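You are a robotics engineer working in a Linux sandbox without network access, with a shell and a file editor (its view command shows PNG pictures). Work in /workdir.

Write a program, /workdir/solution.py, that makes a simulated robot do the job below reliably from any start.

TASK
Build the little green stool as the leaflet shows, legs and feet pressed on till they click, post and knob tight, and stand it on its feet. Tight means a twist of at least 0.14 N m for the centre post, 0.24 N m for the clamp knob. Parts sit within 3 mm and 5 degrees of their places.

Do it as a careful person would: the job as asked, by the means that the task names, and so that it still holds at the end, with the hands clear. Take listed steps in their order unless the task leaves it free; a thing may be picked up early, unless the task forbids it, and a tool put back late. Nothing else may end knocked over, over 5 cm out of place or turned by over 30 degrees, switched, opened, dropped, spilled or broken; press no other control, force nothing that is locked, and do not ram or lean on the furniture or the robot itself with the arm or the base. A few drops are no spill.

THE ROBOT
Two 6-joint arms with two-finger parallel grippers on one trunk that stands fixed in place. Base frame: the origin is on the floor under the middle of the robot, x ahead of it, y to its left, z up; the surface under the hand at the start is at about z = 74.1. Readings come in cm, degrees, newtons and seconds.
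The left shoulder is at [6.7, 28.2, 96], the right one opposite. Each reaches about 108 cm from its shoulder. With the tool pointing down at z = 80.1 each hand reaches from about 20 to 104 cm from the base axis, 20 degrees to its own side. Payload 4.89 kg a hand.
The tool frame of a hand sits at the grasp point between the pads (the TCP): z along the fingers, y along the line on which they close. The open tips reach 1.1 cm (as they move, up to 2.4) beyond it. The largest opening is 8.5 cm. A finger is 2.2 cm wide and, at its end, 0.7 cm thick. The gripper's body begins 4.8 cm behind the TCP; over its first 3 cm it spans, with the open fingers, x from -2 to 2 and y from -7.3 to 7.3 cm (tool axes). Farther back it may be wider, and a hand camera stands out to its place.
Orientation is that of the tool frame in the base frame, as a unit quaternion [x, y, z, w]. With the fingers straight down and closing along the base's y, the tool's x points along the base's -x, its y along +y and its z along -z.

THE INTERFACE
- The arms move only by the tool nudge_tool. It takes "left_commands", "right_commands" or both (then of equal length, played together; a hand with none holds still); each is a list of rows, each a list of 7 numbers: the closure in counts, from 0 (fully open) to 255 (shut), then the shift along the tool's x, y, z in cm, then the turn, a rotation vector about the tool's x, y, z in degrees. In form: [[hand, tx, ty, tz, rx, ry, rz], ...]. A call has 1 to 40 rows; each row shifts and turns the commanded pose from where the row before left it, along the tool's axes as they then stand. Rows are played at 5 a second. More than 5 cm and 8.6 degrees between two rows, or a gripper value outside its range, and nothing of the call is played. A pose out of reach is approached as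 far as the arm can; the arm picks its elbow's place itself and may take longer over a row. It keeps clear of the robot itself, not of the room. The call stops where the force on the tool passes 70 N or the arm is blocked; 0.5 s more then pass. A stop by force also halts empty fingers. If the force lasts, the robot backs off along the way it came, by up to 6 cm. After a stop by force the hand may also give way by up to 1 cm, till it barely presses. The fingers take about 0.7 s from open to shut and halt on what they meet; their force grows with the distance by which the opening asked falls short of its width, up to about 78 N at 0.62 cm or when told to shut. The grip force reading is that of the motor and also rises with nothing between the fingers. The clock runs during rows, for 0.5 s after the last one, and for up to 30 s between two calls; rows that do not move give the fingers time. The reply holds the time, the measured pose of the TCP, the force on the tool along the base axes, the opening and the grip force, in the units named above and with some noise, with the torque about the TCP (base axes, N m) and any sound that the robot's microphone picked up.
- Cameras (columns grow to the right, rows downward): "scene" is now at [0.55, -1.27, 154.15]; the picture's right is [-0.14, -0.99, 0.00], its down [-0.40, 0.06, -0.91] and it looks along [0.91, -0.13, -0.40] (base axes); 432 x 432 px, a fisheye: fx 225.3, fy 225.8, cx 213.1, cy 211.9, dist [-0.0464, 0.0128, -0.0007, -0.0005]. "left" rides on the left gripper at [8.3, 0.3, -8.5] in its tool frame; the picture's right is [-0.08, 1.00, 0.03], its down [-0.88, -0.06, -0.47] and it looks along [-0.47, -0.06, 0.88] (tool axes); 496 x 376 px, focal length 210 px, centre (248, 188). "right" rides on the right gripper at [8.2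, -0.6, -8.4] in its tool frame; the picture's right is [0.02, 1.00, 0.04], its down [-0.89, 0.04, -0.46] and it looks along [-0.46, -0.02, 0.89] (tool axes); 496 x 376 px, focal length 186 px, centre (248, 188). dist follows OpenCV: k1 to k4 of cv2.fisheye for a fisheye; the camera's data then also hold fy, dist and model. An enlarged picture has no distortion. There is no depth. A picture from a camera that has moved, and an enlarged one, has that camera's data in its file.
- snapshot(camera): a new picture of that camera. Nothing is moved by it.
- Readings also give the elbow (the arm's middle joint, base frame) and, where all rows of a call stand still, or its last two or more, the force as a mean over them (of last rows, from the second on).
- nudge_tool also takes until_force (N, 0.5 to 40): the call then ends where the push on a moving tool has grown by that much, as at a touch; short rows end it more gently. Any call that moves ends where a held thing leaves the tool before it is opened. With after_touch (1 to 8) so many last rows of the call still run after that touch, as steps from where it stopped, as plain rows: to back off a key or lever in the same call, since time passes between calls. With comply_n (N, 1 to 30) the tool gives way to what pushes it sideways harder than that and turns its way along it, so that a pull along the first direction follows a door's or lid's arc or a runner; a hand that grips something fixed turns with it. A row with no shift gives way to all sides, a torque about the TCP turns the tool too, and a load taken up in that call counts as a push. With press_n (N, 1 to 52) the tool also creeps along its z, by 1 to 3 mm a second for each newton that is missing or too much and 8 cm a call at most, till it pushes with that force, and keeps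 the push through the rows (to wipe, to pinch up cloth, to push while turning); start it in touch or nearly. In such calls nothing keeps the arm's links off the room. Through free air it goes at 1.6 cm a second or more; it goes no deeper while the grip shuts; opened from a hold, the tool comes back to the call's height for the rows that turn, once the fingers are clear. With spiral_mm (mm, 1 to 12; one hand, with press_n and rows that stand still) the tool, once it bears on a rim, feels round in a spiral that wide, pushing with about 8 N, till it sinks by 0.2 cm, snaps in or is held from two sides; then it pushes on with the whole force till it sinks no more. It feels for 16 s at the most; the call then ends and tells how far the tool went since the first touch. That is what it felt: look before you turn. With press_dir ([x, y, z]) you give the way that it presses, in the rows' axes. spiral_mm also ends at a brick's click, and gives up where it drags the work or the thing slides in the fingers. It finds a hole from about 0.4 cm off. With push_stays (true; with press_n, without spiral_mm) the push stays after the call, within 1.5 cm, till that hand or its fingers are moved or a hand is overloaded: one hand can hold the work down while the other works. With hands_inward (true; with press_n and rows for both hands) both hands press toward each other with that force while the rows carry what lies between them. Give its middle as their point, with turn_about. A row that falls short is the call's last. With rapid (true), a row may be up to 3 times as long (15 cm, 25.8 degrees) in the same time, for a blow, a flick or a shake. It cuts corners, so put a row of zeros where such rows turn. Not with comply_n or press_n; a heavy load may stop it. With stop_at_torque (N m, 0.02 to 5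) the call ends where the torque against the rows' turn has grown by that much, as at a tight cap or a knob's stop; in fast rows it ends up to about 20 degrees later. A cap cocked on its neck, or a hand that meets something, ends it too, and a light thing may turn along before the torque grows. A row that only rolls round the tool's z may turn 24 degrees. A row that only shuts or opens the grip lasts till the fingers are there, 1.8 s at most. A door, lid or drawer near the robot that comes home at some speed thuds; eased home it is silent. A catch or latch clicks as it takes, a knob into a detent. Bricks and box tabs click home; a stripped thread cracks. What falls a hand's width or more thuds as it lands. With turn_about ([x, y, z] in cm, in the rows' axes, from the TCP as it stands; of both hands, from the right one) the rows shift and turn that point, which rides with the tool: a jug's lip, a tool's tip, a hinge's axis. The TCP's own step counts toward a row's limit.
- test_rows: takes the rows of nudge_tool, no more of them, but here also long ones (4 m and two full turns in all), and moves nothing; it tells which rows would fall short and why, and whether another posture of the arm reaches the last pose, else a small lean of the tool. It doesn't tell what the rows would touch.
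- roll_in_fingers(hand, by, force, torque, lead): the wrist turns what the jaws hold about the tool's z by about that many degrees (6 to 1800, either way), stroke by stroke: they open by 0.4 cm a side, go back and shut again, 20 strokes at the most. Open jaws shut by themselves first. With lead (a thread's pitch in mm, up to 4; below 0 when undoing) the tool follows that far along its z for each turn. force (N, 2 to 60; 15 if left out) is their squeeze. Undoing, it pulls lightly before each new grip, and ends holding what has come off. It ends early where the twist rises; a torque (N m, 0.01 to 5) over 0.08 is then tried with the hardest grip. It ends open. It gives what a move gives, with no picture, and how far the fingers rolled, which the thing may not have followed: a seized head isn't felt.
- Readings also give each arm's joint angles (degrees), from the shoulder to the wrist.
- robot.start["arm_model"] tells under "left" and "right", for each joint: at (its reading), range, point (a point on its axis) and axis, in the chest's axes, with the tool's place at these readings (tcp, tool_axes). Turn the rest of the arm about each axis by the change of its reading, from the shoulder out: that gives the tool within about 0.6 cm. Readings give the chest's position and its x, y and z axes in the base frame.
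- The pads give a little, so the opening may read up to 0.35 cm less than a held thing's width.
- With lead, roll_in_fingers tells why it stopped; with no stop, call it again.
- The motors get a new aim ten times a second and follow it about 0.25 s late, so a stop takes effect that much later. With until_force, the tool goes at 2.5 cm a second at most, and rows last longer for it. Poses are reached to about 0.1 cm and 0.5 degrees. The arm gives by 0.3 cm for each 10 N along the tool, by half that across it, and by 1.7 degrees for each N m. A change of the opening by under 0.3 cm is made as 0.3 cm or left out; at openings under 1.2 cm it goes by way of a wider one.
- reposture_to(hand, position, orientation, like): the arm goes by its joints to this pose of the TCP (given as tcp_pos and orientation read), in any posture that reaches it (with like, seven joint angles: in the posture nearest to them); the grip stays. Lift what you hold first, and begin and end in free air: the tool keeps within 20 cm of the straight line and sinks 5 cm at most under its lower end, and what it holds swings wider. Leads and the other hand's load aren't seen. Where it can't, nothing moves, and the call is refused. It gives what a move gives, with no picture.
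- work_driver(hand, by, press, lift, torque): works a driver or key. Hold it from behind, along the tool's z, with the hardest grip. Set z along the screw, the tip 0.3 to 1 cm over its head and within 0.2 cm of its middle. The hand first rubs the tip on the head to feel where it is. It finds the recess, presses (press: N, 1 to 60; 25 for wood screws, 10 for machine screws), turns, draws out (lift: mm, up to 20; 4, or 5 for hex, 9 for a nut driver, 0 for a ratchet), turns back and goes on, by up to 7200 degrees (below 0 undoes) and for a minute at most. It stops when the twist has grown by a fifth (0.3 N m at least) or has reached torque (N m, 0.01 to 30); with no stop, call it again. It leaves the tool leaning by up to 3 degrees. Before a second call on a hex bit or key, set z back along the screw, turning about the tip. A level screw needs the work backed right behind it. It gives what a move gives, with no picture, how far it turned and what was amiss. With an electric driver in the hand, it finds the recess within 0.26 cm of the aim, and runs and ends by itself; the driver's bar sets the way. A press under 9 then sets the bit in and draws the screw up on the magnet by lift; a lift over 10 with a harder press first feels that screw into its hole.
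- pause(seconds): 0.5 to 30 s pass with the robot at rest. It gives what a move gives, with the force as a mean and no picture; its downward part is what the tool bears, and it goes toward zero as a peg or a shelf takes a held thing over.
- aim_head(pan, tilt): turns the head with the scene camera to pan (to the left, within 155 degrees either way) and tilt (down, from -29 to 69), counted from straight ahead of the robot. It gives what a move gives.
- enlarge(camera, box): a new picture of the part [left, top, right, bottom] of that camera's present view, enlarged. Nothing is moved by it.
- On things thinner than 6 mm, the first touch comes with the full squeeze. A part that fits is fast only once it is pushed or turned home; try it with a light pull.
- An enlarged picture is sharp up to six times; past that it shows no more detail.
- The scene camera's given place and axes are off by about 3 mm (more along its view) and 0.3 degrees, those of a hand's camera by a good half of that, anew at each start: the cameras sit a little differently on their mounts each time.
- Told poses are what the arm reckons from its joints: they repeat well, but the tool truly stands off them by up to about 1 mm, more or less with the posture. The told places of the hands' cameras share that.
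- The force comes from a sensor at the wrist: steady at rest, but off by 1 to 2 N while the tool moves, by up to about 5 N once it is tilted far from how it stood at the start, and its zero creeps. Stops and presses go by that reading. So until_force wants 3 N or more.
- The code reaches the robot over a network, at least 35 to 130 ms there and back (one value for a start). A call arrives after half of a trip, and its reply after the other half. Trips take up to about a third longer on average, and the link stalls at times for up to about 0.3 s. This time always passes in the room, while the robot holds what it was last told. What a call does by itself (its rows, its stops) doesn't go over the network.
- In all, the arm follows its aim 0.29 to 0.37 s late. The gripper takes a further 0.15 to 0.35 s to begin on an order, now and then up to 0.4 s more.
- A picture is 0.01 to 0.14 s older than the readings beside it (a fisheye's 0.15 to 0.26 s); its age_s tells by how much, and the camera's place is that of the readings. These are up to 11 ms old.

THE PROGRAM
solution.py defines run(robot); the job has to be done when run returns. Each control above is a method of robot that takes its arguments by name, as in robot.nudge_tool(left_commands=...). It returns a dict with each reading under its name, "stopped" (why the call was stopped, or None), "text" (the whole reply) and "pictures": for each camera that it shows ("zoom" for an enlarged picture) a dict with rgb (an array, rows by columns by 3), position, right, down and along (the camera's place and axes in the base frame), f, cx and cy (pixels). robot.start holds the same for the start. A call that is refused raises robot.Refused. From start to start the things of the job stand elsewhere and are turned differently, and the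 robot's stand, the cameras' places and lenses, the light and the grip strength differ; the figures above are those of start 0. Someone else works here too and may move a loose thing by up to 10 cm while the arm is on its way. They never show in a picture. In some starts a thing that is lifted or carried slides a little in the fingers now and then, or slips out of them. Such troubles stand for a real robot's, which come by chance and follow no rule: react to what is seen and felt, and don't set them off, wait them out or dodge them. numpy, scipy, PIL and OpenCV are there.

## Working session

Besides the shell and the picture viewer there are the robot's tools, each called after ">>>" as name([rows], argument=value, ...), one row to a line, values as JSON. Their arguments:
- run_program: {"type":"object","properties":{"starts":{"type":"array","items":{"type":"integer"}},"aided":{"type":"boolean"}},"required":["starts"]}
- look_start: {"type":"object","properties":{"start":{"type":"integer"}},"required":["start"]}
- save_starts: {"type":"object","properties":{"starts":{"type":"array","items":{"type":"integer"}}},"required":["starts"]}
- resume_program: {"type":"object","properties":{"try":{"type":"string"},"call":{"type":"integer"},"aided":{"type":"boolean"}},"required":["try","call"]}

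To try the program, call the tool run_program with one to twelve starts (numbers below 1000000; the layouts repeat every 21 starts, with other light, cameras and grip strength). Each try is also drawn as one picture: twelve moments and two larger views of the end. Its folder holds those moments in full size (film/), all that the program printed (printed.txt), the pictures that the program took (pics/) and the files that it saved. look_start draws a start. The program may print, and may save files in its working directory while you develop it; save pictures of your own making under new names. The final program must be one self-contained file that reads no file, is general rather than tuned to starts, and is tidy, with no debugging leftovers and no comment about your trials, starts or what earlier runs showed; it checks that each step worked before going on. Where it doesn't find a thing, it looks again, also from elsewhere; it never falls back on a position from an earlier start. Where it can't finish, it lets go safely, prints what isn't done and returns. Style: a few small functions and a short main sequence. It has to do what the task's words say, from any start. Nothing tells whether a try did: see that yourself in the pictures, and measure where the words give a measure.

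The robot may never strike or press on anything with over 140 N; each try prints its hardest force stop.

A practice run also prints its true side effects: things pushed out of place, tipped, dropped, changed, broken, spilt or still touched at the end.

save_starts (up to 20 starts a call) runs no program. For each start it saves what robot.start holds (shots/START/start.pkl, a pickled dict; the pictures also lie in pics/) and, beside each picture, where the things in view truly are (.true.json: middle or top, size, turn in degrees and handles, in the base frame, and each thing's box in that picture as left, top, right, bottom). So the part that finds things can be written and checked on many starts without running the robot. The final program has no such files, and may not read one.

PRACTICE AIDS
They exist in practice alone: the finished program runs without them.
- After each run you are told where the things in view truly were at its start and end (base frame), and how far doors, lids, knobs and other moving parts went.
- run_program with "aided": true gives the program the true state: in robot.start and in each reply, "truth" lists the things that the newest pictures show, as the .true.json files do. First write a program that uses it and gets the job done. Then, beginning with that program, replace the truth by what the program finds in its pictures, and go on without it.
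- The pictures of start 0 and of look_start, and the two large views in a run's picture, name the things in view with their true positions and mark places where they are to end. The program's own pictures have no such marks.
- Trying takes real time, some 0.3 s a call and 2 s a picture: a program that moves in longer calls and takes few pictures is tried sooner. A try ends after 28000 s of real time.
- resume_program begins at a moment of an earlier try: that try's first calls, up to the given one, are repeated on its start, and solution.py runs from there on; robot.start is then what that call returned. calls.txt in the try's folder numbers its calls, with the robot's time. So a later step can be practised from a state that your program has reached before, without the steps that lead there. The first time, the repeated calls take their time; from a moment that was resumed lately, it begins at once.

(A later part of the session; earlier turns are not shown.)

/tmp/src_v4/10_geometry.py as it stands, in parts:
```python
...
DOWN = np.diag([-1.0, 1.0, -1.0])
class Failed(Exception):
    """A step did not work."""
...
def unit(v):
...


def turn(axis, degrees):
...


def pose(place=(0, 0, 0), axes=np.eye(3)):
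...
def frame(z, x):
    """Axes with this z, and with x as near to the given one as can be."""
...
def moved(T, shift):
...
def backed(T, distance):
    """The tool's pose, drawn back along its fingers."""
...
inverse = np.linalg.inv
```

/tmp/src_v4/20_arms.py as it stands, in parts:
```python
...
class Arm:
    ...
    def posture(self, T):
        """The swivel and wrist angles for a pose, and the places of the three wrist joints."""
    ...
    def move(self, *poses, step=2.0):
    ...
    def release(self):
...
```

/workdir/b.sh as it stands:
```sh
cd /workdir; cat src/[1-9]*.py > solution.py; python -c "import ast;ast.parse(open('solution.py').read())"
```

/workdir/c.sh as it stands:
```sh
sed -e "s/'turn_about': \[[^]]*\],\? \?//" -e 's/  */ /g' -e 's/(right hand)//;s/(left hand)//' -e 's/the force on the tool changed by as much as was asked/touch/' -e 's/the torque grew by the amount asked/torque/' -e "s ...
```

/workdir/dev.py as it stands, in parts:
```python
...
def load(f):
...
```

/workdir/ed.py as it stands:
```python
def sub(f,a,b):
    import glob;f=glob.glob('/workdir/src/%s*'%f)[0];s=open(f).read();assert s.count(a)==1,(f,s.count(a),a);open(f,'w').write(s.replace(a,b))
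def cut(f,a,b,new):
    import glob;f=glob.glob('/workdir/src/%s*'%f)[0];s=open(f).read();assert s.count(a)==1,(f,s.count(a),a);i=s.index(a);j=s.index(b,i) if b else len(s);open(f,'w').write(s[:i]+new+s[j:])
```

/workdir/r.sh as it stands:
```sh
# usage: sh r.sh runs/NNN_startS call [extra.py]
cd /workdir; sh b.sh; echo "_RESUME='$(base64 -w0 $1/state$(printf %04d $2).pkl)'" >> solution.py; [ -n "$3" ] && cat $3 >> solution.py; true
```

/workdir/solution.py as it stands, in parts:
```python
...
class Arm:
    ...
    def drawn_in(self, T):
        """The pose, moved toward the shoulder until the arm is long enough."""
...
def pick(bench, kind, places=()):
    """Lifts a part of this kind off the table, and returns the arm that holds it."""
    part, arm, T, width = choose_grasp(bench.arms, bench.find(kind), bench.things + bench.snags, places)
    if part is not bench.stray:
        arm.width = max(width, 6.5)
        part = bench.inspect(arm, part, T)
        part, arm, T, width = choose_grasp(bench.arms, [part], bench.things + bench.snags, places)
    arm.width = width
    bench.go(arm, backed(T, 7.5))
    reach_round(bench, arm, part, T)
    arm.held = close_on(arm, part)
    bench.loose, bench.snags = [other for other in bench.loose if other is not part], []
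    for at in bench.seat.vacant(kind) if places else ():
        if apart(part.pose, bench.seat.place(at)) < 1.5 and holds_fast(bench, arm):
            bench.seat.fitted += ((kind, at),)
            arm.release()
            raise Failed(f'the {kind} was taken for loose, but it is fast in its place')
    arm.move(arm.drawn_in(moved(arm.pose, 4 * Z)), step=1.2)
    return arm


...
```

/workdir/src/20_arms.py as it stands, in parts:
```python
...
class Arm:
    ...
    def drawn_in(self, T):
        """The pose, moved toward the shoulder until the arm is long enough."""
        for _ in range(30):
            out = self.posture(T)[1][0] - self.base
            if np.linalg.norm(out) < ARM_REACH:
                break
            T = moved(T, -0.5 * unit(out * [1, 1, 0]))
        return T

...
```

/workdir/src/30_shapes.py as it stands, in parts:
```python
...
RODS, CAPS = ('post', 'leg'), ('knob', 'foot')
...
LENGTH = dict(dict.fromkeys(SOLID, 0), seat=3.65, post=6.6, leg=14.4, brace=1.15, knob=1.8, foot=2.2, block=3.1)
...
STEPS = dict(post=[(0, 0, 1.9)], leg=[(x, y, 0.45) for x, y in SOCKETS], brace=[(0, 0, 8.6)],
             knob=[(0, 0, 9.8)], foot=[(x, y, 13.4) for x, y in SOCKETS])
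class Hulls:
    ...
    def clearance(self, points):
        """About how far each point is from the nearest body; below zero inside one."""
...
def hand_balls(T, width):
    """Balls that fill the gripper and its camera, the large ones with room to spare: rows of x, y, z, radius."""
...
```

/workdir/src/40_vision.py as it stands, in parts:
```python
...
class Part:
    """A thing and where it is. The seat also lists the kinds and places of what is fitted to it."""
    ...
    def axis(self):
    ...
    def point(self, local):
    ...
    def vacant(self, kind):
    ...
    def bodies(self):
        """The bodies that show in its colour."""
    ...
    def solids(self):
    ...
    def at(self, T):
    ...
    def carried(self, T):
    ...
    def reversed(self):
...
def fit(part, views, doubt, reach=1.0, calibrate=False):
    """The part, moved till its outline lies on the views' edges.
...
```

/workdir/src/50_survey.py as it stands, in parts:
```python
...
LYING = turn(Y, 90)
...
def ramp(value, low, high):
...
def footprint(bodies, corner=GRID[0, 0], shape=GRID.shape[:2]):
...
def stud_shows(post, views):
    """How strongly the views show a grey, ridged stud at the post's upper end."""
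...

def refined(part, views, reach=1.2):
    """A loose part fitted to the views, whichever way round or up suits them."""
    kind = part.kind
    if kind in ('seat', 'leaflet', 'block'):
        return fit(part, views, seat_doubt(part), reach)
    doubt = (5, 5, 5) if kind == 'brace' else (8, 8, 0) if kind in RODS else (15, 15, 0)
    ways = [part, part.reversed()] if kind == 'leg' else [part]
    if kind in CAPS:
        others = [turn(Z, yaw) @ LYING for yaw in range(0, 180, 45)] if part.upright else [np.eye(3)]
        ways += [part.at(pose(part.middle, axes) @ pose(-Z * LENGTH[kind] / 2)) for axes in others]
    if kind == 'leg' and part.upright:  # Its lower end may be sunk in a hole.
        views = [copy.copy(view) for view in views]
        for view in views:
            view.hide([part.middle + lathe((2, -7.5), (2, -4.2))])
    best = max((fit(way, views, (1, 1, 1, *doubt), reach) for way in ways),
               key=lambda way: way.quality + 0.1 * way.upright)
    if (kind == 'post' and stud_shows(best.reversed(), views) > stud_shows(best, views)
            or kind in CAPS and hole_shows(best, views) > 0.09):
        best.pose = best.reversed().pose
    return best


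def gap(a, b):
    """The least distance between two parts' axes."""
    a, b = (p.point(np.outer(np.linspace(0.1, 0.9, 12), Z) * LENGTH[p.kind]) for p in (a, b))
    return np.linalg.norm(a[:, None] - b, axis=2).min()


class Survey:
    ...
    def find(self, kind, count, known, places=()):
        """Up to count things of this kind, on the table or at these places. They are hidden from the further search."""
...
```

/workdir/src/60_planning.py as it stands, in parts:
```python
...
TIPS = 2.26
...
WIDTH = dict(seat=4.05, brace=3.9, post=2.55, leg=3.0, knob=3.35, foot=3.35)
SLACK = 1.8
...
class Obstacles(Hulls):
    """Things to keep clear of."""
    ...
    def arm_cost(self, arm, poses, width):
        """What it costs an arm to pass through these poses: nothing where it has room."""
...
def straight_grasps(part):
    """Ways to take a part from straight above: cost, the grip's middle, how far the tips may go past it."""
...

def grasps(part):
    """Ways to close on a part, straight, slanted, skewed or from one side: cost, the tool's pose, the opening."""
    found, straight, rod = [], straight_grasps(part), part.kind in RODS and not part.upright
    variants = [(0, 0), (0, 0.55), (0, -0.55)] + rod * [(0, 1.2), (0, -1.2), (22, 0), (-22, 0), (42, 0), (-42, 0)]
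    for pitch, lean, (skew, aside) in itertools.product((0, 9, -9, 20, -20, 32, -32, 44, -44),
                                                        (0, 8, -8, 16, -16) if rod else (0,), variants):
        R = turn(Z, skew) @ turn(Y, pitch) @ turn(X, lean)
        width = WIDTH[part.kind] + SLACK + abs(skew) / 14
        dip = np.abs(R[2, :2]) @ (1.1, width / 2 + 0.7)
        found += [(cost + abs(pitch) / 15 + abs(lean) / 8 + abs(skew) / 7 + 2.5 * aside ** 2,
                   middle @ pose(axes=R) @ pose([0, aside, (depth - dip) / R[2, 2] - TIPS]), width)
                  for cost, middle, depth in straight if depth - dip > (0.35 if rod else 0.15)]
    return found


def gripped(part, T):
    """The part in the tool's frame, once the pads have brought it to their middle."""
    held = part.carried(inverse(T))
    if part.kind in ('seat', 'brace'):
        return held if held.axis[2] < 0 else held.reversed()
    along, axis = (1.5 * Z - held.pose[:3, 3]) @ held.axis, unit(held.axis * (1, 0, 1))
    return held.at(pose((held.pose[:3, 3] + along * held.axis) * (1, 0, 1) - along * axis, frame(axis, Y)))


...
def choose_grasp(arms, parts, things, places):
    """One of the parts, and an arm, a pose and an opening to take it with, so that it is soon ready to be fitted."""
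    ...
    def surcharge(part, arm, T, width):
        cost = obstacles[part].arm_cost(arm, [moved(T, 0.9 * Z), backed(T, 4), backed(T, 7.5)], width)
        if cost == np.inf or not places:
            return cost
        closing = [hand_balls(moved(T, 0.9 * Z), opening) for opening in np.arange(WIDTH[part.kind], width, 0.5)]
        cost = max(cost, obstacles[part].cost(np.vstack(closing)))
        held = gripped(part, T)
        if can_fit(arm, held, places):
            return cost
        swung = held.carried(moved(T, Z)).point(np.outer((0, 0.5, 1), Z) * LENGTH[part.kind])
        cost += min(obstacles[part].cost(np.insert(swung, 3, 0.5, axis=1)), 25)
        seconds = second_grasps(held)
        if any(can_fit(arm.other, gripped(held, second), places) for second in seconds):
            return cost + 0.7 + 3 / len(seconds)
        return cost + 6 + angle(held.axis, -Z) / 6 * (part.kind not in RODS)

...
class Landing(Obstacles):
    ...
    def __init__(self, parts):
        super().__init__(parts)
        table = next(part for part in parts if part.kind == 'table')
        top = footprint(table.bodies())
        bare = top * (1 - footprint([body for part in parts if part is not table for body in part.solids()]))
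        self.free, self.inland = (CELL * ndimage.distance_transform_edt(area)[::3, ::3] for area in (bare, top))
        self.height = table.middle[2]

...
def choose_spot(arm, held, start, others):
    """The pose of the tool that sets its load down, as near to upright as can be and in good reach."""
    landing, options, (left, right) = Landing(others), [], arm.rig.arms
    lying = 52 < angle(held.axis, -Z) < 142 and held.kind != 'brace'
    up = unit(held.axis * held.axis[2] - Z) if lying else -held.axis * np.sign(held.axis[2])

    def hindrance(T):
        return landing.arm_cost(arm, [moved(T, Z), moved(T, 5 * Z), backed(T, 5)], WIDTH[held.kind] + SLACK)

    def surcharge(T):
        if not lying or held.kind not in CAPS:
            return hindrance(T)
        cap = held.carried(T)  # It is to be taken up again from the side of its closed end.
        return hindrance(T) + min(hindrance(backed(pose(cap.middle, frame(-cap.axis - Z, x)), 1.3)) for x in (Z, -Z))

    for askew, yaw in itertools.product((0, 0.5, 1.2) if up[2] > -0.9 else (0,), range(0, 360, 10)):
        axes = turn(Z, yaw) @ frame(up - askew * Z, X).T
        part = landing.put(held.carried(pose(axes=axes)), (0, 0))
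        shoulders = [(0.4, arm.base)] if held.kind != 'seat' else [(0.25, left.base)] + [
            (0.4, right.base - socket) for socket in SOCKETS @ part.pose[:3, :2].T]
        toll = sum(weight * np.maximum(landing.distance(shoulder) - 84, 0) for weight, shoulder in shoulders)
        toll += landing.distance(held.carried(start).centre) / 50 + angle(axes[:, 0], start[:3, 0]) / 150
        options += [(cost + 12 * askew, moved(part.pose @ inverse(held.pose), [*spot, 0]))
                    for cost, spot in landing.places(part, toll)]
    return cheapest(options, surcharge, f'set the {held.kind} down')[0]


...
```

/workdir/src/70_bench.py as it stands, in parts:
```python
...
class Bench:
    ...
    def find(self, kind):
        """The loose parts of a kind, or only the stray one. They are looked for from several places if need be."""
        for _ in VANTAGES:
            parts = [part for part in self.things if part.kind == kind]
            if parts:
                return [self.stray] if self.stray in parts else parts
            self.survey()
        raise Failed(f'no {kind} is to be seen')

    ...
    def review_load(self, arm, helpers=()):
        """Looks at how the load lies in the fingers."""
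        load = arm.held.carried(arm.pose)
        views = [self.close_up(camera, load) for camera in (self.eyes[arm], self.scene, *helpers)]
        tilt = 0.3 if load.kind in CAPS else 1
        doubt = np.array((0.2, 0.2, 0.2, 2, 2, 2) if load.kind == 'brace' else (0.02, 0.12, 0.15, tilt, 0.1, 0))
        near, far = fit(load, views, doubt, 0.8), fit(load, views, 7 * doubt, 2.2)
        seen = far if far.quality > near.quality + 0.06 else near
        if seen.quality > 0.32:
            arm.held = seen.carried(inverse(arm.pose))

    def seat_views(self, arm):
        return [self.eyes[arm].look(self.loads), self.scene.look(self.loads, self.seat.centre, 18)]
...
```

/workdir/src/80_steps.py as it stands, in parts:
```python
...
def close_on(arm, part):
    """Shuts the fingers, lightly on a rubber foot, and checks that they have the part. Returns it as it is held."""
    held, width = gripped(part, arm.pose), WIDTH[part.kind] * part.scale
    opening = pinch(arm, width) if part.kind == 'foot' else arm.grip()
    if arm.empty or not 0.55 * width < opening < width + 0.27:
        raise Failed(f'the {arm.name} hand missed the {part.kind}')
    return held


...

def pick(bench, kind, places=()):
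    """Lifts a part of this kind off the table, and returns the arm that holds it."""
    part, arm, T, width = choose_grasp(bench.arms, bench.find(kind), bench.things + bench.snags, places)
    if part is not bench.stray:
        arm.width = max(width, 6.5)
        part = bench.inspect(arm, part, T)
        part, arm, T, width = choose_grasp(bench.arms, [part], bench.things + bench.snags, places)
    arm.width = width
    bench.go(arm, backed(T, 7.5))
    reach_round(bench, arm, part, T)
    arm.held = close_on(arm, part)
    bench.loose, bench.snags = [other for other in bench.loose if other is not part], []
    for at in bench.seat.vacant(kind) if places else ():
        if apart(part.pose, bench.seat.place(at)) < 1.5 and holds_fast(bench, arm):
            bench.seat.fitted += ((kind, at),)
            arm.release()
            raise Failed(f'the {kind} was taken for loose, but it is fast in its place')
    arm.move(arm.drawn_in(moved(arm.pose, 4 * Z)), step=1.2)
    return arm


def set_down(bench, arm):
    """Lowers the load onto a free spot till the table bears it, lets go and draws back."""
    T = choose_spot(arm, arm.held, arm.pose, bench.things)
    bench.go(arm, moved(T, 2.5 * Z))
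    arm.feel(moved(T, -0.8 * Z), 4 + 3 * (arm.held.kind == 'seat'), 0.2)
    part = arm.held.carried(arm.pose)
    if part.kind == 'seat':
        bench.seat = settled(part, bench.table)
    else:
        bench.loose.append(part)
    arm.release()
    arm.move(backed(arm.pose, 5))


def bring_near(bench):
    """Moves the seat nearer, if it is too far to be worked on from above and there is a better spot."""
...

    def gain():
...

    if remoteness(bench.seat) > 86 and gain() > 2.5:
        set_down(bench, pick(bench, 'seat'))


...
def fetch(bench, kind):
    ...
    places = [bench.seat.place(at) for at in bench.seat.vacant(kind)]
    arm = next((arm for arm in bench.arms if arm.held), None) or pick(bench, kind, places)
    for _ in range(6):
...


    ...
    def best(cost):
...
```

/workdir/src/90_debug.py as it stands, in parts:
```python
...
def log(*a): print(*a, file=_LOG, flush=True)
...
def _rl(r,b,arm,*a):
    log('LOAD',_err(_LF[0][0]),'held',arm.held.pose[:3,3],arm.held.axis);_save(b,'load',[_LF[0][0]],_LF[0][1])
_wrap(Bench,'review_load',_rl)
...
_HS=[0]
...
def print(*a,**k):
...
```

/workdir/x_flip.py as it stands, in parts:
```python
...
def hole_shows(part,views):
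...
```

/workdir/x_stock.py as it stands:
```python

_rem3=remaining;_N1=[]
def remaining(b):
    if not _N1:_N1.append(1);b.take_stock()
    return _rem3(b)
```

View /tmp/m.png

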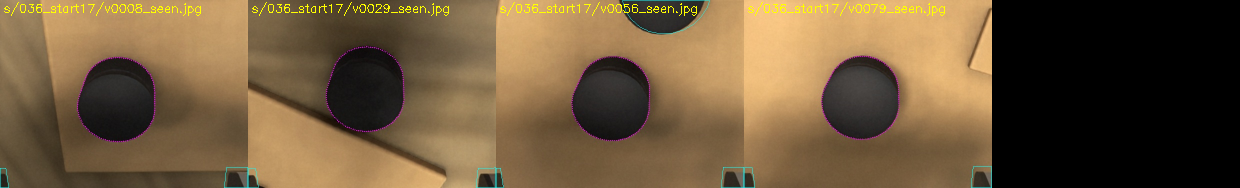

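```bash
cd /workdir && python - <<'E'
from ed import *
sub('60',"        top = footprint(table.bodies())\n","        top = np.pad(footprint(table.bodies())[1:-1, 1:-1], 1)\n")
sub('80','''def pick(bench, kind, places=()):
    """Lifts a part of this kind off the table, and returns the arm that holds it."""
    part, arm, T, width = choose_grasp(bench.arms, bench.find(kind), bench.things + bench.snags, places)
''','''def pick(bench, parts, places=()):
    """Lifts one of these parts off the table, and returns the arm that holds it."""
    part, arm, T, width = choose_grasp(bench.arms, parts, bench.things + bench.snags, places)
''')
sub('80',"    for at in bench.seat.vacant(kind) if places else ():","    for at in bench.seat.vacant(part.kind) if places else ():")
sub('80',"""            bench.seat.fitted += ((kind, at),)
            arm.release()
            raise Failed(f'the {kind} was taken""","""            bench.seat.fitted += ((part.kind, at),)
            arm.release()
            raise Failed(f'the {part.kind} was taken""")
sub('80',"pick(bench, 'seat')","pick(bench, [bench.seat])")
sub('80',"None) or pick(bench, kind, places)","None) or pick(bench, bench.find(kind), places)")
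sub('80',"""            set_down(bench, arm)
            arm = pick(bench, kind, places)
""","""            arm = pick(bench, [set_down(bench, arm)], places)
""")
sub('80',"""    arm.release()
    arm.move(backed(arm.pose, 5))


def bring_near""","""    arm.release()
    arm.move(backed(arm.pose, 5))
    return part


def bring_near""")
sub('80',"till the table bears it, lets go and draws back.","till the table bears it, lets go and draws back. Returns it as it lies.")
sub('70',"parts = [part for part in self.things if part.kind == kind]","parts = [part for part in self.loose if part.kind == kind]")
E
sh r.sh runs/022_start17 366 x_flip.py
```

```text
(no output)
```

>>> resume_program(try="022_start17", call=366, aided=true)

```text
start 17: the program ran to its end; ended at 1188 s after 308 calls; force stops 0; side effects: ks foot1 is still touched; picture: runs/037_start17/film.png
truly, at the start (base frame, cm): stool seat middle [81.4, -22.6, 76.6], turned 6.0 degrees; cross brace middle [88.7, -65.0, 76.7], turned -155.0 degrees; centre post middle [72.4, 18.6, 76.9], turned 103.0 degrees; stool leg middle [80.4, 13.5, 77.1], turned -9.0 degrees; stool leg middle [75.3, -4.2, 76.9], turned -57.0 degrees; stool leg middle [101.5, 16.2, 76.3], turned 56.0 degrees; stool leg middle [104.0, 5.4, 76.3], turned 21.0 degrees; clamp knob middle [76.1, 7.1, 76.5], turned -60.0 degrees; rubber foot middle [69.3, -42.6, 75.9], turned -106.0 degrees; rubber foot middle [67.8, -59.2, 76.7], turned -88.0 degrees; rubber foot middle [77.0, -49.0, 76.7], turned 171.0 degrees; rubber foot middle [74.0, -53.5, 76.7], turned 127.0 degrees; stool leg insert middle [83.5, 6.1, 76.3], turned -101.0 degrees
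truly, at the end (base frame, cm): stool seat middle [79.1, -24.3, 76.6], turned 12.0 degrees; cross brace middle [79.1, -24.4, 84.1], turned -168.0 degrees; stool leg middle [88.6, -28.5, 82.6], turned -29.0 degrees; stool leg middle [69.5, -20.1, 82.6], turned -30.0 degrees; stool leg middle [71.9, -31.9, 82.6], turned 23.0 degrees; stool leg middle [86.2, -16.7, 82.6], turned 36.0 degrees; rubber foot middle [69.3, -42.6, 75.9], turned -106.0 degrees; rubber foot middle [48.5, -33.5, 118.3], turned 146.0 degrees; rubber foot middle [77.0, -49.0, 76.7], turned 171.0 degrees; rubber foot middle [74.0, -53.5, 76.7], turned 127.0 degrees
truly, parts that move: desk fan speed dial turns from 0 (shut) to 120 (open) degrees: 0 at the start, 0 to 0 on the way, 0 at the end
Mishap: no good hold on the foot was found.
Mishap: no good hold on the foot was found.
Mishap: the right hand did not get to its place.
Mishap: the left hand did not get to its place.
Mishap: the right hand did not get to its place.
Mishap: the right hand did not get to its place.
Mishap: the right hand did not get to its place.
Mishap: the left hand did not get to its place.
Mishap: the right hand did not get to its place.
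Not done: fit a foot, fit a foot, fit a foot, fit a foot, stand the stool on its feet.
```

```bash
cd /workdir && d=$(ls -d runs/*_start17 | tail -1); echo $d; grep "PRINT\|STRAY\|SEEN" $d/log.txt | sh c.sh 130 | head -60; python mont.py /tmp/m.png 5 0.5 $(ls $d/v*seen* | head -10)
```

```text
runs/037_start17
SEEN foot [ 67.91 -59. 76.76] ax[-0. -0.01 1. ] q0.97 ERR[0.11 0.2 0.06] tilt0/0 q2 0.97 hole 0.046
SEEN foot [ 90.01 -39.02 75.75] ax[ 0.01 -0. -1. ] q0.98 ERR[ 0.11 0.28 -0.15] tilt180/0 q2 0.98 hole 0.000
SEEN foot [ 66.27 -71.32 76.3 ] ax[ 0.64 -0.77 -0.07] q0.82 ERR[ 0.07 0.18 -0.1 ] tilt94/86 q2 0.80 hole 0.000
SEEN foot [ 66.16 -72.13 76.33] ax[ 0.66 -0.75 -0.07] q0.82 ERR[ 0.06 0.17 -0.07] tilt94/86 q2 0.85 hole 0.000
SEEN foot [ 66.11 -71.96 76.25] ax[ 0.64 -0.76 -0.03] q0.83 ERR[ 0.01 0.14 -0.15] tilt92/88 q2 0.84 hole 0.000
SEEN foot [ 66.11 -72.17 76.34] ax[ 0.64 -0.77 -0.04] q0.83 ERR[ 0.11 0.13 -0.06] tilt92/88 q2 0.85 hole 0.000
SEEN foot [ 65.96 -72.22 76.35] ax[ 0.64 -0.77 -0.07] q0.83 ERR[ 0.06 0.18 -0.05] tilt94/86 q2 0.84 hole 0.000
PRINT Mishap: no good hold on the foot was found.
SEEN foot [ 90.12 -39.13 76.5 ] ax[ 0.19 -0.98 -0.08] q0.81 ERR[0.02 0.17 0.1 ] tilt95/86 q2 0.79 hole 0.000
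SEEN foot [ 90.19 -39.06 76.29] ax[ 0.19 -0.98 -0.04] q0.81 ERR[ 0.09 0.24 -0.11] tilt92/88 q2 0.77 hole 0.000
SEEN foot [ 90.06 -39.02 76.36] ax[ 0.18 -0.98 -0.05] q0.80 ERR[ 0.06 0.18 -0.04] tilt93/88 q2 0.78 hole 0.000
SEEN foot [ 90.04 -39.14 76.41] ax[ 0.16 -0.99 -0.05] q0.79 ERR[0.04 0.16 0.01] tilt93/88 q2 0.80 hole 0.000
SEEN foot [ 90. -39.04 76.33] ax[ 0.18 -0.98 -0.05] q0.79 ERR[ 0.1 0.26 -0.07] tilt93/88 q2 0.78 hole 0.000
SEEN foot [ 90.01 -39.13 76.45] ax[ 0.14 -0.99 -0.06] q0.76 ERR[0.11 0.17 0.05] tilt93/88 q2 0.77 hole 0.000
PRINT Mishap: no good hold on the foot was found.
PRINT Mishap: the right hand did not get to its place.
PRINT Mishap: the left hand did not get to its place.
PRINT Mishap: the right hand did not get to its place.
PRINT Mishap: the right hand did not get to its place.
PRINT Mishap: the right hand did not get to its place.
PRINT Mishap: the left hand did not get to its place.
PRINT Mishap: the right hand did not get to its place.
PRINT Not done: fit a foot, fit a foot, fit a foot, fit a foot, stand the stool on its feet.
```

View /tmp/m.png

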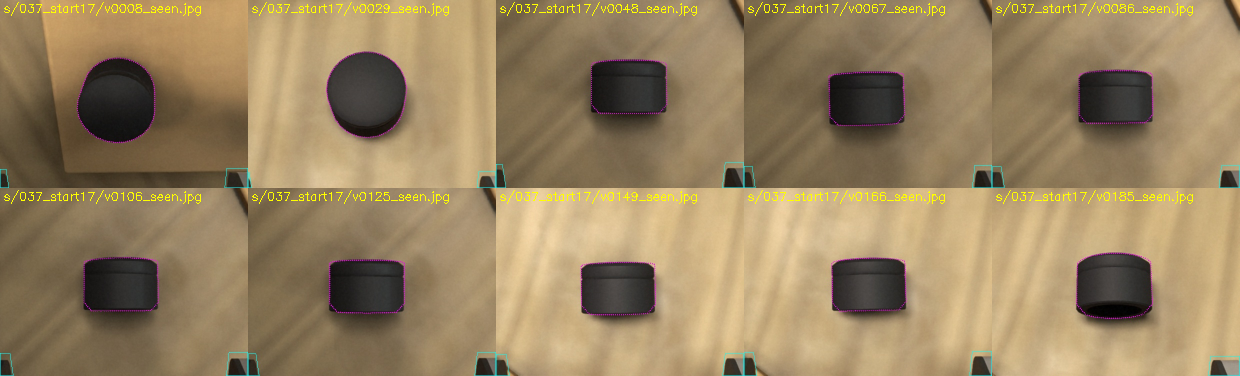

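```bash
cd /workdir; d=runs/037_start17; awk '/#44 /,/#66 /' $d/log.txt | sh c.sh 150; echo ...; grep -B7 -m2 "did not get" $d/log.txt | sh c.sh 260
```

```text
 #44 t765 R4 [62.47, -67.75, 81.25] F[0.0, -0.1, 0.4] Mz-0.01 op4.82/0 q7=13
== pick real 66
GRASP right foot [ 66.46 -72.45 77.44] [-0.34 0.41 -0.85] w5.2 held [0.95 0. 1.86]
 #45 t769 R18 [66.67, -82.02, 89.28] F[0.0, 1.0, -0.2] Mz0.0 op6.55/0 q7=4
 #47 t771 R5 [69.01, -75.47, 83.8] F[0.0, 0.9, 0.5] Mz-0.03 op6.55/0 q7=8
SEEN foot [ 66.27 -71.32 76.3 ] ax[ 0.64 -0.77 -0.07] q0.82 ERR[ 0.07 0.18 -0.1 ] tilt94/86 q2 0.80 hole 0.000
GRASP right foot [ 66.75 -71.9 77.33] [-0.37 0.45 -0.81] w5.2 held [0.95 0. 1.86]
 #49 t772 R2 [69.56, -75.29, 83.36] F[0.2, 1.0, -0.3] Mz0.02 op5.15/0 q7=8
 #50 t774 R3 [68.15, -73.51, 80.35] F[0.9, 0.8, 0.4] Mz0.06 op5.15/0 q7=8
 #51 t776 {until_force: 5} R10 [66.64, -71.93, 77.32] F[0.1, 0.7, 0.5] Mz-0.02 op5.15/0 q7=8
 #52 t778 R1 [66.64, -71.94, 77.33] F[0.2, 0.4, 0.5] Mz-0.03 op3.64/0 q7=8
 #53 t779 R1 [66.64, -71.96, 77.36] F[-0.4, 0.2, 1.2] Mz-0.05 op3.17/7 q7=8
 #54 t780 R1 [66.64, -71.95, 77.36] F[0.1, 0.3, 1.0] Mz-0.02 op3.17/7 q7=8
 #55 t782 R1 [66.64, -71.96, 77.37] F[0.2, 0.2, 2.6] Mz-0.01 op2.99/14 q7=8
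 #56 t782 R1 [66.64, -71.96, 77.37] F[-0.2, 0.0, 1.3] Mz-0.07 op2.99/13 q7=8
 #57 t784 R5 [66.64, -71.96, 81.35] F[0.2, 0.7, -0.4] Mz-0.01 op2.99/14 q7=8
LOAD foot [ 66.17 -71.41 80.51] ax[ 0.64 -0.76 -0.08] q0.92 ERR[-0.03 0.09 0.11] tilt95/86 held [ 1.02 -0. 1.72] [-0.85 0. -0.53]
== set_down real 82
 #60 t786 R2 [66.42, -72.54, 79.93] F[0.0, 1.2, 0.5] Mz0.02 op2.99/14 q7=9
 #61 t790 {until_force: 4} R17 [66.45, -72.55, 77.47] F[-0.4, 0.7, 0.9] Mz-0.04 op2.99/14 q7=8 stopped in row 16 : touch
 #62 t791 R1 [66.45, -72.55, 77.47] F[-0.3, 0.5, 0.5] Mz-0.02 op4.75/0 q7=8
 #63 t793 R4 [68.09, -74.5, 81.7] F[-0.2, 0.6, -0.1] Mz-0.05 op4.75/0 q7=8
== pick real 90
GRASP right foot [ 66.46 -72.56 77.62] [-0.34 0.4 -0.85] w5.2 held [ 0.95 -0. 1.86]
 #64 t795 R6 [66.71, -82.07, 89.49] F[0.4, 1.2, 0.4] Mz0.02 op6.55/0 q7=4
 #66 t796 R4 [68.97, -75.57, 84.09] F[0.1, 0.7, 0.3] Mz-0.03 op6.55/0 q7=8
...
== mount foot real 328
LOAD foot [ 69.99 -56.96 110.74] ax[-0. 0.94 0.35] q0.83 ERR[ 0.09 0.04 -0.16] tilt70/111 held [ 0.77 -0. 2.16] [-0.72 0. -0.69]
== set_down real 330
 #265 t1092 L13 [47.88, 32.99, 120.05] F[0.2, 1.3, 1.0] Mz-0.01 op8.53/0 q7=-6
 #266 t1096 R17 [66.1, -73.68, 80.62] F[1.7, 1.0, -0.6] Mz0.06 op2.99/12 q7=-132 the right forearm leant on something, up to 74 N hardest press of base, trunk or arm so far: 74 N stops so far: 1 stopped in row 17 : the arm was blocked (forearm on something out
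PRINT Mishap: the right hand did not get to its place.
== free_hands real 340
 #267 t1100 R19 [87.06, -39.49, 111.9] F[-0.5, -0.3, 0.1] Mz0.02 op2.99/12 q7=-91 the right forearm leant on something, up to 9 N hardest press of base, trunk or arm so far: 74 N stops so far: 1
 #270 t1104 L15 [71.95, 2.79, 112.01] F[-1.0, 1.3, 1.4] Mz-0.08 op8.53/0 q7=-61 left hand out of reach, approached as far as the arm can: row 13 (row 13: joint 3 at its end (1 is at the shoulder); short by 1.4 cm and 0.0 degrees) hardest press of base, trunk o
PRINT Mishap: the left hand did not get to its place.
```

```bash
cd /workdir && grep -l "leant\|blocked" runs/*/log.txt; grep -h -o "stopped in row 17 : the arm was blocked.*" runs/037_start17/log.txt | head -1; python - <<'E'
import re,glob,numpy as np
ex=[]
for f in glob.glob('runs/0[23][0-9]_*/log.txt'):
    if f[5:8] in('036','037'):continue
    T=open(f).read()
    L=np.array([eval(x) for x in re.findall(r' L\d+ (\[.*?\])',T)] or [[0,0,0]]);R=np.array([eval(x) for x in re.findall(r' R\d+ (\[.*?\])',T)] or [[0,0,0]])
    ex.append((int(f.split('start')[1][:-8])%21,L[L[:,1].argmax()].round().tolist(),R[R[:,1].argmin()].round().tolist()))
for k in range(21):
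    e=[x for x in ex if x[0]==k]
    if e:print(k,max(e,key=lambda x:x[1][1])[1][:2],min(e,key=lambda x:x[2][1])[2][:2],end=' | ')
E
```

```text
runs/037_start17/log.txt
3 [82.0, 46.0] [81.0, -87.0] | 5 [80.0, 52.0] [70.0, -46.0] | 6 [76.0, 36.0] [76.0, -47.0] | 7 [48.0, 33.0] [74.0, -59.0] | 8 [99.0, 46.0] [82.0, -47.0] | 9 [48.0, 33.0] [83.0, -61.0] | 10 [48.0, 33.0] [59.0, -62.0] | 11 [68.0, 45.0] [87.0, -46.0] | 12 [85.0, 48.0] [64.0, -46.0] | 13 [68.0, 50.0] [79.0, -56.0] | 14 [94.0, 58.0] [48.0, -33.0] | 15 [89.0, 34.0] [72.0, -58.0] | 16 [98.0, 42.0] [84.0, -49.0] | 17 [48.0, 33.0] [89.0, -65.0] | 18 [94.0, 42.0] [61.0, -51.0] | 19 [88.0, 43.0] [69.0, -48.0] | 20 [63.0, 43.0] [73.0, -46.0] | 
```

```bash
cd /workdir && python - <<'E'
from ed import *
sub('20',"for _ in range(30):\n            out =","for _ in range(80):\n            out =")
cut('60',"    def hindrance(T):","    for askew, yaw","""    def hindrance(T, back=5):
        sprawl = ramp(abs(arm.posture(T)[1][0, 1]), 58, 90)  # The room beside the table is not known.
        return 10 * sprawl + landing.arm_cost(arm, [moved(T, Z), moved(T, 5 * Z), backed(T, back)], width)

    def surcharge(T):
        if not lying or held.kind not in CAPS:
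            return hindrance(T)
        cap = held.carried(T)  # It is to be taken up again from the side of its closed end.
        return hindrance(T) + min(hindrance(backed(pose(cap.middle, frame(-1.15 * cap.axis - Z, x)), 1.3), 11)
                                  for x in (Z, -Z))

""")
sub('60',"    up = unit(held.axis * held.axis[2] - Z) if lying else -held.axis * np.sign(held.axis[2])\n","    up = unit(held.axis * held.axis[2] - Z) if lying else -held.axis * np.sign(held.axis[2])\n    width = WIDTH[held.kind] + SLACK\n")
E
time python t21.py | head -8; sh r.sh runs/022_start17 366 x_flip.py
```

```text
knob (65, 11) | l slant136 ->tilt90 [70. 44.] | l slant46 ->tilt0 [70. 44.] | l slant0
knob (70, -25) | r slant136 ->tilt90 [ 67. -21.] | r slant46 ->tilt0 [ 80. -56.] | r slant0
knob (95, -10) | r slant136 ->tilt90 [ 68. -40.] | r slant46 ->tilt0 [ 84. -55.] | r slant0
knob (95, 40) | l slant136 ->tilt90 [68. 44.] | l slant46 ->tilt0 [70. 44.] | l slant0
foot (65, 11) | l slant136 ->tilt90 [70. 44.] | l slant46 ->tilt0 [70. 44.] | l slant0
foot (70, -25) | r slant136 ->tilt90 [ 67. -21.] | r slant46 ->tilt0 [ 80. -56.] | r slant0
foot (95, -10) | r slant136 ->tilt90 [ 68. -40.] | r slant46 ->tilt0 [ 84. -55.] | r slant0
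foot (95, 40) | l slant136 ->tilt90 [68. 44.] | l slant46 ->tilt0 [70. 44.] | l slant0
real	0m33.383s
user	0m33.412s
sys	0m0.085s
```

>>> resume_program(try="022_start17", call=366, aided=true)

```text
start 17: the program ran to its end; ended at 1158 s after 262 calls; force stops 0; side effects: none; picture: runs/038_start17/film.png
truly, at the start (base frame, cm): stool seat middle [81.4, -22.6, 76.6], turned 6.0 degrees; cross brace middle [88.7, -65.0, 76.7], turned -155.0 degrees; centre post middle [72.4, 18.6, 76.9], turned 103.0 degrees; stool leg middle [80.4, 13.5, 77.1], turned -9.0 degrees; stool leg middle [75.3, -4.2, 76.9], turned -57.0 degrees; stool leg middle [101.5, 16.2, 76.3], turned 56.0 degrees; stool leg middle [104.0, 5.4, 76.3], turned 21.0 degrees; clamp knob middle [76.1, 7.1, 76.5], turned -60.0 degrees; rubber foot middle [69.3, -42.6, 75.9], turned -106.0 degrees; rubber foot middle [67.8, -59.2, 76.7], turned -88.0 degrees; rubber foot middle [77.0, -49.0, 76.7], turned 171.0 degrees; rubber foot middle [74.0, -53.5, 76.7], turned 127.0 degrees; stool leg insert middle [83.5, 6.1, 76.3], turned -101.0 degrees
truly, at the end (base frame, cm): stool seat middle [79.3, -24.4, 76.6], turned 12.0 degrees; cross brace middle [79.3, -24.5, 84.1], turned -168.0 degrees; centre post middle [79.3, -24.4, 81.3], turned 91.0 degrees; stool leg middle [88.9, -28.6, 82.6], turned -29.0 degrees; stool leg middle [69.7, -20.2, 82.6], turned -30.0 degrees; stool leg middle [72.1, -32.0, 82.6], turned 23.0 degrees; stool leg middle [86.5, -16.8, 82.6], turned 36.0 degrees; clamp knob middle [79.3, -24.4, 85.6], turned 38.0 degrees; rubber foot middle [86.5, -16.8, 89.4], turned -108.0 degrees; rubber foot middle [88.9, -28.6, 89.4], turned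 89.0 degrees; rubber foot middle [77.0, -49.0, 76.7], turned 171.0 degrees; rubber foot middle [74.0, -53.5, 76.7], turned 127.0 degrees
The stool is built and stands on its feet.
```

```bash
cd /workdir && d=$(ls -d runs/*_start17 | tail -1); echo $d; grep "PRINT\|STRAY\|SEEN" $d/log.txt | sh c.sh 130 | head -60; python mont.py /tmp/m.png 5 0.5 $(ls $d/v*seen* | head -10)
```

```text
runs/038_start17
SEEN foot [ 67.91 -59. 76.77] ax[-0. -0. 1.] q0.97 ERR[0.11 0.2 0.07] tilt0/0 q2 0.97 hole 0.047
SEEN foot [ 89.98 -39.08 75.81] ax[ 0.01 0.01 -1. ] q0.97 ERR[ 0.08 0.22 -0.09] tilt179/0 q2 0.97 hole 0.000
SEEN foot [ 62.63 -47.41 76.33] ax[ 0.98 0.17 -0.04] q0.79 ERR[ 0.03 0.09 -0.07] tilt92/88 q2 0.85 hole 0.000
SEEN foot [ 62.84 -47.96 76.09] ax[-0.03 -0. -1. ] q0.97 ERR[0.04 0.14 0.19] tilt178/180 q2 0.33 hole 0.437
SEEN foot [ 63.73 -48.28 76.3 ] ax[0.99 0.15 0.06] q0.92 ERR[-0.07 0.12 -0.1 ] tilt86/88 q2 0.93 hole 0.000
SEEN foot [ 62.84 -47.92 75.92] ax[0.04 0. 1. ] q0.97 ERR[0.04 0.08 0.02] tilt2/0 q2 0.97 hole 0.042
SEEN foot [ 69.33 -42.48 75.98] ax[0.02 0. 1. ] q0.96 ERR[0.03 0.12 0.08] tilt1/0 q2 0.95 hole 0.060
SEEN foot [ 90.23 -38.86 75.7 ] ax[ 0. -0.02 -1. ] q0.98 ERR[ 0.03 0.24 -0.2 ] tilt179/0 q2 0.98 hole 0.000
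SEEN foot [ 63.7 -40.08 76.4 ] ax[ 0.94 -0.33 -0.09] q0.80 ERR[0. 0.12 0. ] tilt95/86 q2 0.83 hole 0.000
SEEN foot [ 65.82 -40.99 76.18] ax[-0.01 -0. -1. ] q0.98 q2 0.35 hole 0.415
SEEN foot [ 63.97 -44.77 76.38] ax[0.99 0.14 0.01] q0.90 ERR[-0.03 0.13 -0.12] tilt89/90 q2 0.93 hole 0.000
SEEN foot [ 65.85 -40.99 75.92] ax[0.03 0. 1. ] q0.96 ERR[0.05 0.11 0.02] tilt2/0 q2 0.97 hole 0.040
PRINT The stool is built and stands on its feet.
```

View /tmp/m.png

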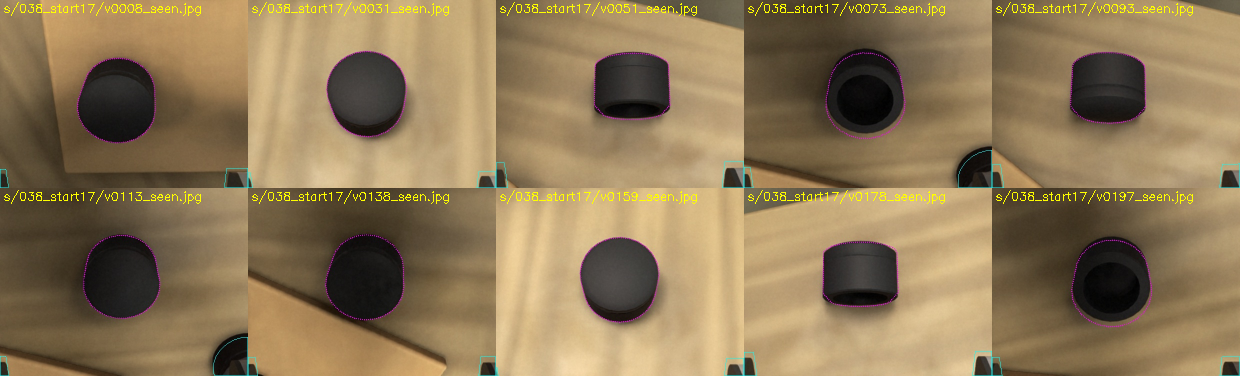

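```bash
cd /workdir && python - <<'E'
from ed import *
cut('50',"    if (kind == 'post' and stud_shows","def gap(a, b):","""    if wrong_way_round(best, views):
        return fit(best.reversed(), views, (1, 1, 1, *doubt), 0.5)
    return best


""")
sub('50',"def refined(part, views, reach=1.2):",'''def wrong_way_round(part, views):
    if part.kind == 'post':
        return stud_shows(part.reversed(), views) > stud_shows(part, views)
    return part.kind in CAPS and hole_shows(part, views) > 0.2


def refined(part, views, reach=1.2):''')
sub('70',"""        if seen.quality > 0.32:
            arm.held = seen.carried(inverse(arm.pose))
""","""        if seen.quality > 0.32:
            seen = seen.reversed() if load.kind in CAPS and wrong_way_round(seen, views[:1]) else seen
            arm.held = seen.carried(inverse(arm.pose))
""")
sub('90',"arm.held.pose[:3,3],arm.held.axis);","arm.held.pose[:3,3],arm.held.axis,('hole %.3f'%_HS[-1])*(arm.held.kind in CAPS));")
E
cat > t22.py <<'E'
import sys;sys.argv[1:]=['runs/034_start13/state0643.pkl']+sys.argv[1:]
from t20 import *
seat.fitted+=(('knob',STEPS['knob'][0]),)
rng=np.random.default_rng(0);ob=Obstacles([seat,fixed[1]]);own=Obstacles([seat])
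def margin(T,w):
    b=np.vstack([hand_balls(P,w) for P in (moved(T,.9*Z),backed(T,4),backed(T,7.5))]+[hand_balls(moved(T,.9*Z),3.35)]);return (ob.clearance(b[:,:3])-b[:,3]).min()
def free(part,w,ends):
    out=[]
    for yaw,tilt,az in itertools.product(range(0,360,15),(0,15,30,45,60),range(0,360,30)):
        R=turn(turn(Z,az)@X,tilt)@turn(Z,yaw)@DOWN;c=abs(R[:,1]@part.axis)
        if c<.42 or (ends and c>.9):
            ww=w if c<.5 else w-1.15
            dip=np.abs(R[2,:2])@(1.1,ww/2+.7);depth=1.4 if not part.upright else 1.0
            if depth-dip>-.2:out.append((margin(pose(part.middle+.2*Z*part.upright,R)@pose(((depth-dip)/-R[2,2]-TIPS)*Z),ww),tilt,round(np.degrees(np.arcsin(abs(R[2,1])))),round(c,2)))
    return max(out)
n=0
while n<16:
    xy=rng.uniform(0,1,2)*(9.4,6.9);lying=n%2
    p=Part('foot',pose(seat.point([*xy,2.3 if lying else 1.75]),turn(Z,rng.uniform(0,180))@(LYING if lying else np.eye(3)))@pose(-1.1*Z),1.0)
    if own.clearance(np.vstack(p.solids())+.1*Z).min()<0:continue
    n+=1;print(xy.round(1),'lying' if lying else 'up   ','now %.1f'%max(margin(T,w) for _,T,w in grasps(p)),'free',np.round(free(p,5.15,0),1),'narrow',np.round(free(p,4.3,0),1),'ends',np.round(free(p,4.3,1),1),flush=True)
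E
timeout 550 python t22.py
```

```text
[6.  1.9] up    now -0.9 free [-0.8 15.  13.   0.2] narrow [-0.9 15.  11.   0.2] ends [-0.9 15.  11.   0.2]
[0.2 5.6] lying now 0.1 free [ 0.7 45.   0.   0.3] narrow [ 1.1 45.   0.   0.3] ends [ 1.1 45.   0.   0.3]
[8.1 0.2] up    now 0.0 free [ 0.6 60.   0.   0. ] narrow [ 0.6 60.   0.   0. ] ends [ 0.6 60.   0.   0. ]
[1.7 6. ] lying now -2.0 free [ 0.  30.  21.   0.4] narrow [-0.  30.  29.   0.1] ends [ 1.1 30.  14.   1. ]
[2.8 2.9] up    now 0.1 free [ 0.2 60.   0.   0. ] narrow [ 0.3 60.   0.   0. ] ends [ 0.3 60.   0.   0. ]
[1.2 4.6] lying now -1.8 free [-0.8 15.  14.   0.3] narrow [ 0.1 30.  29.   0.2] ends [ 1.2 45.  21.   0.9]
[5.8 2.6] up    now -0.9 free [-0.6 15.  14.   0.2] narrow [-0.7 15.  14.   0.2] ends [-0.7 15.  14.   0.2]
[4.6 6.1] lying now -1.2 free [-0.9 45.  11.   0.4] narrow [-0.5 60.  13.   0.1] ends [ 0.2 30.  21.   0.9]
[3.4 3.9] up    now -0.1 free [ 0.3 60.   0.   0. ] narrow [ 0.7 60.   0.   0. ] ends [ 0.7 60.   0.   0. ]
[5.6 2.3] lying now -1.7 free [-0.9 30.  21.   0.3] narrow [-1.  30.  21.   0.3] ends [-0.9 60.  13.   0.9]
[8.4 1.6] up    now -0.2 free [-0.4 15.  14.   0.2] narrow [-0.1 30.  14.   0.2] ends [-0.1 30.  14.   0.2]
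[0.8 5.7] lying now -1.7 free [-0. 30. 21.  0.] narrow [ 0.5 30.  26.   0.2] ends [ 0.6 60.   0.   0.9]
[2.3 6. ] up    now 0.7 free [ 0.8 30.   7.   0.1] narrow [ 0.9 30.   7.   0.1] ends [ 0.9 30.   7.   0.1]
[3.2 1. ] lying now -2.1 free [-1.2 15.  15.   0.2] narrow [-1.3 30.  26.   0.4] ends [-0.8 15.  13.   0.9]
[7.5 1.6] up    now -0.3 free [-0.6 15.  11.   0.2] narrow [-0.3 60.   0.   0. ] ends [-0.3 60.   0.   0. ]
[3.8 1.4] lying now -1.5 free [-0.6 60.   0.   0.2] narrow [-0.1 60.  13.   0.1] ends [-0.1 60.  13.   0.1]
```

```bash
cd /workdir && python - <<'E'
from ed import *
cut('60',"def grasps(part):","def gripped(part, T):",'''def grasps(part):
    """Ways to close on a part, straight, slanted, skewed or from one side: cost, the tool's pose, the opening."""
    found, kind, straight = [], part.kind, straight_grasps(part)
    lying = kind != 'brace' and not part.upright
    variants = [(0, aside, WIDTH[kind]) for aside in (0, 0.55, -0.55)]
    if lying and kind in RODS:
        variants += [(skew, aside, WIDTH[kind] + abs(skew) / 14)
                     for skew, aside in ((0, 1.2), (0, -1.2), (22, 0), (-22, 0), (42, 0), (-42, 0))]
    elif lying:
        variants += [(skew, 0, WIDTH[kind]) for skew in (20, -20)]
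        variants += [(skew, aside, LENGTH[kind]) for skew in (70, 90, 110) for aside in (0, 0.55, -0.55)]
    for pitch, lean, (skew, aside, across) in itertools.product((0, 9, -9, 20, -20, 32, -32, 44, -44),
                                                                (0, 8, -8, 16, -16) if lying else (0,), variants):
        R = turn(Z, skew) @ turn(Y, pitch) @ turn(X, lean)
        dip = np.abs(R[2, :2]) @ (1.1, (across + SLACK) / 2 + 0.7)
        found += [(cost + abs(pitch) / 15 + abs(lean) / 8 + abs(skew) / 7 + 2.5 * aside ** 2,
                   middle @ pose(axes=R) @ pose([0, aside, (depth - dip) / R[2, 2] - TIPS]), across + SLACK)
                  for cost, middle, depth in straight if depth - dip > (0.35 if lying else 0.15)]
    return found


''')
sub('60',"""        return held if held.axis[2] < 0 else held.reversed()
""","""        return held if held.axis[2] < 0 else held.reversed()
    if abs(held.axis[1]) > 0.8:
        return held.at(pose(held.middle * (1, 0, 1), frame(held.axis * Y, X)) @ pose(-Z * LENGTH[part.kind] / 2))
""")
sub('60',"np.arange(WIDTH[part.kind], width, 0.5)]","np.arange(min(WIDTH[part.kind], width - SLACK), width, 0.5)]")
sub('80',"""    held, width = gripped(part, arm.pose), WIDTH[part.kind] * part.scale
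""","""    held = gripped(part, arm.pose)
    width = (LENGTH if part.kind in CAPS and abs(held.axis[1]) > 0.8 else WIDTH)[part.kind] * part.scale
""")
import re
s=open('t22.py').read();s=s.replace(",'free',np.round(free(p,5.15,0),1),'narrow',np.round(free(p,4.3,0),1),'ends',np.round(free(p,4.3,1),1)",",end=' | '").replace("0.9*Z),3.35)","0.9*Z),w-1.8)").replace(".9*Z),3.35)",".9*Z),w-1.8)");open('t22.py','w').write(s)
E
python t22.py; ls runs/035_start13/state* | tail -3;  grep -c . runs/035_start13/calls.txt
```

```text
[6.  1.9] up    now -0.9 | [0.2 5.6] lying now 1.0 | [8.1 0.2] up    now 0.0 | [1.7 6. ] lying now 1.2 | [2.8 2.9] up    now 0.1 | [1.2 4.6] lying now 1.3 | [5.8 2.6] up    now -0.9 | [4.6 6.1] lying now 0.2 | [3.4 3.9] up    now -0.1 | [5.6 2.3] lying now -0.6 | [8.4 1.6] up    now -0.2 | [0.8 5.7] lying now 1.0 | [2.3 6. ] up    now 0.7 | [3.2 1. ] lying now -0.7 | [7.5 1.6] up    now -0.3 | [3.8 1.4] lying now -0.9 | runs/035_start13/state0410.pkl
runs/035_start13/state0429.pkl
runs/035_start13/state0448.pkl
1091
```

```bash
cd /workdir && python - <<'E'
from ed import *
sub('80',"""    arm.move(arm.drawn_in(moved(arm.pose, 4 * Z)), step=1.2)
    return arm
""","""    way_out = [moved(arm.pose, Z), backed(moved(arm.pose, Z), 9)] if part is bench.stray else [moved(arm.pose, 4 * Z)]
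    arm.move(*map(arm.drawn_in, way_out), step=1.2)
    return arm
""")
E
sh r.sh runs/035_start13 448 x_chain.py;  echo "_WHEN=(10,);_RNG=np.random.default_rng(7)" >> solution.py; cat x_stock.py >> solution.py; tail -2 runs/035_start13/calls.txt
```

```text
1090 1987.6 s nudge_tool
1091 1987.6 s enlarge
```

>>> resume_program(try="035_start13", call=1091, aided=true)

```text
start 13: the program ran to its end; ended at 2480 s after 271 calls; force stops 0; side effects: none; picture: runs/039_start13/film.png
truly, at the start (base frame, cm): stool seat middle [87.5, -1.7, 75.1], turned -80.0 degrees; cross brace middle [94.7, -43.3, 75.2], turned 121.0 degrees; centre post middle [64.5, 30.5, 75.4], turned -19.0 degrees; stool leg middle [68.9, 38.2, 75.2], turned 36.0 degrees; stool leg middle [85.9, 13.0, 74.8], turned -89.0 degrees; stool leg middle [96.6, 24.7, 74.8], turned 100.0 degrees; stool leg middle [85.9, 22.1, 81.3], turned -61.0 degrees; clamp knob middle [69.4, 21.3, 75.0], turned 135.0 degrees; rubber foot middle [69.1, -26.4, 75.2], turned 145.0 degrees; rubber foot middle [77.4, -41.9, 75.2], turned 120.0 degrees; rubber foot middle [80.1, -29.5, 75.2], turned -5.0 degrees; rubber foot middle [71.9, -36.3, 75.2], turned -171.0 degrees; stool leg insert middle [76.9, 26.5, 74.8], turned -87.0 degrees; stool brace insert middle [85.6, -33.9, 74.0], turned -74.0 degrees
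truly, at the end (base frame, cm): stool seat middle [75.9, -5.1, 75.1], turned -85.0 degrees; cross brace middle [75.8, -5.1, 82.6], turned -85.0 degrees; centre post middle [75.9, -5.1, 79.8], turned 24.0 degrees; stool leg middle [82.6, -13.1, 81.1], turned -68.0 degrees; stool leg middle [70.6, -14.1, 81.1], turned -87.0 degrees; stool leg middle [69.2, 2.9, 81.1], turned -63.0 degrees; stool leg middle [81.2, 4.0, 81.1], turned 18.0 degrees; clamp knob middle [75.9, -5.1, 84.1], turned -33.0 degrees; rubber foot middle [82.6, -13.1, 88.0], turned 45.0 degrees; rubber foot middle [74.2, 1.6, 75.4], turned -77.0 degrees; rubber foot middle [80.1, -29.5, 75.2], turned -5.0 degrees; rubber foot middle [70.6, -14.1, 88.0], turned 157.0 degrees
Mishap: there is no way to take a foot.
Mishap: the fingers met something beside the foot.
Mishap: the right hand missed the foot.
Mishap: there is no way to take a foot.
Mishap: the right hand missed the foot.
Mishap: the right hand missed the foot.
Mishap: the right hand missed the foot.
Mishap: the right hand missed the foot.
Mishap: the right hand missed the foot.
Not done: fit a foot, fit a foot, stand the stool on its feet.
```

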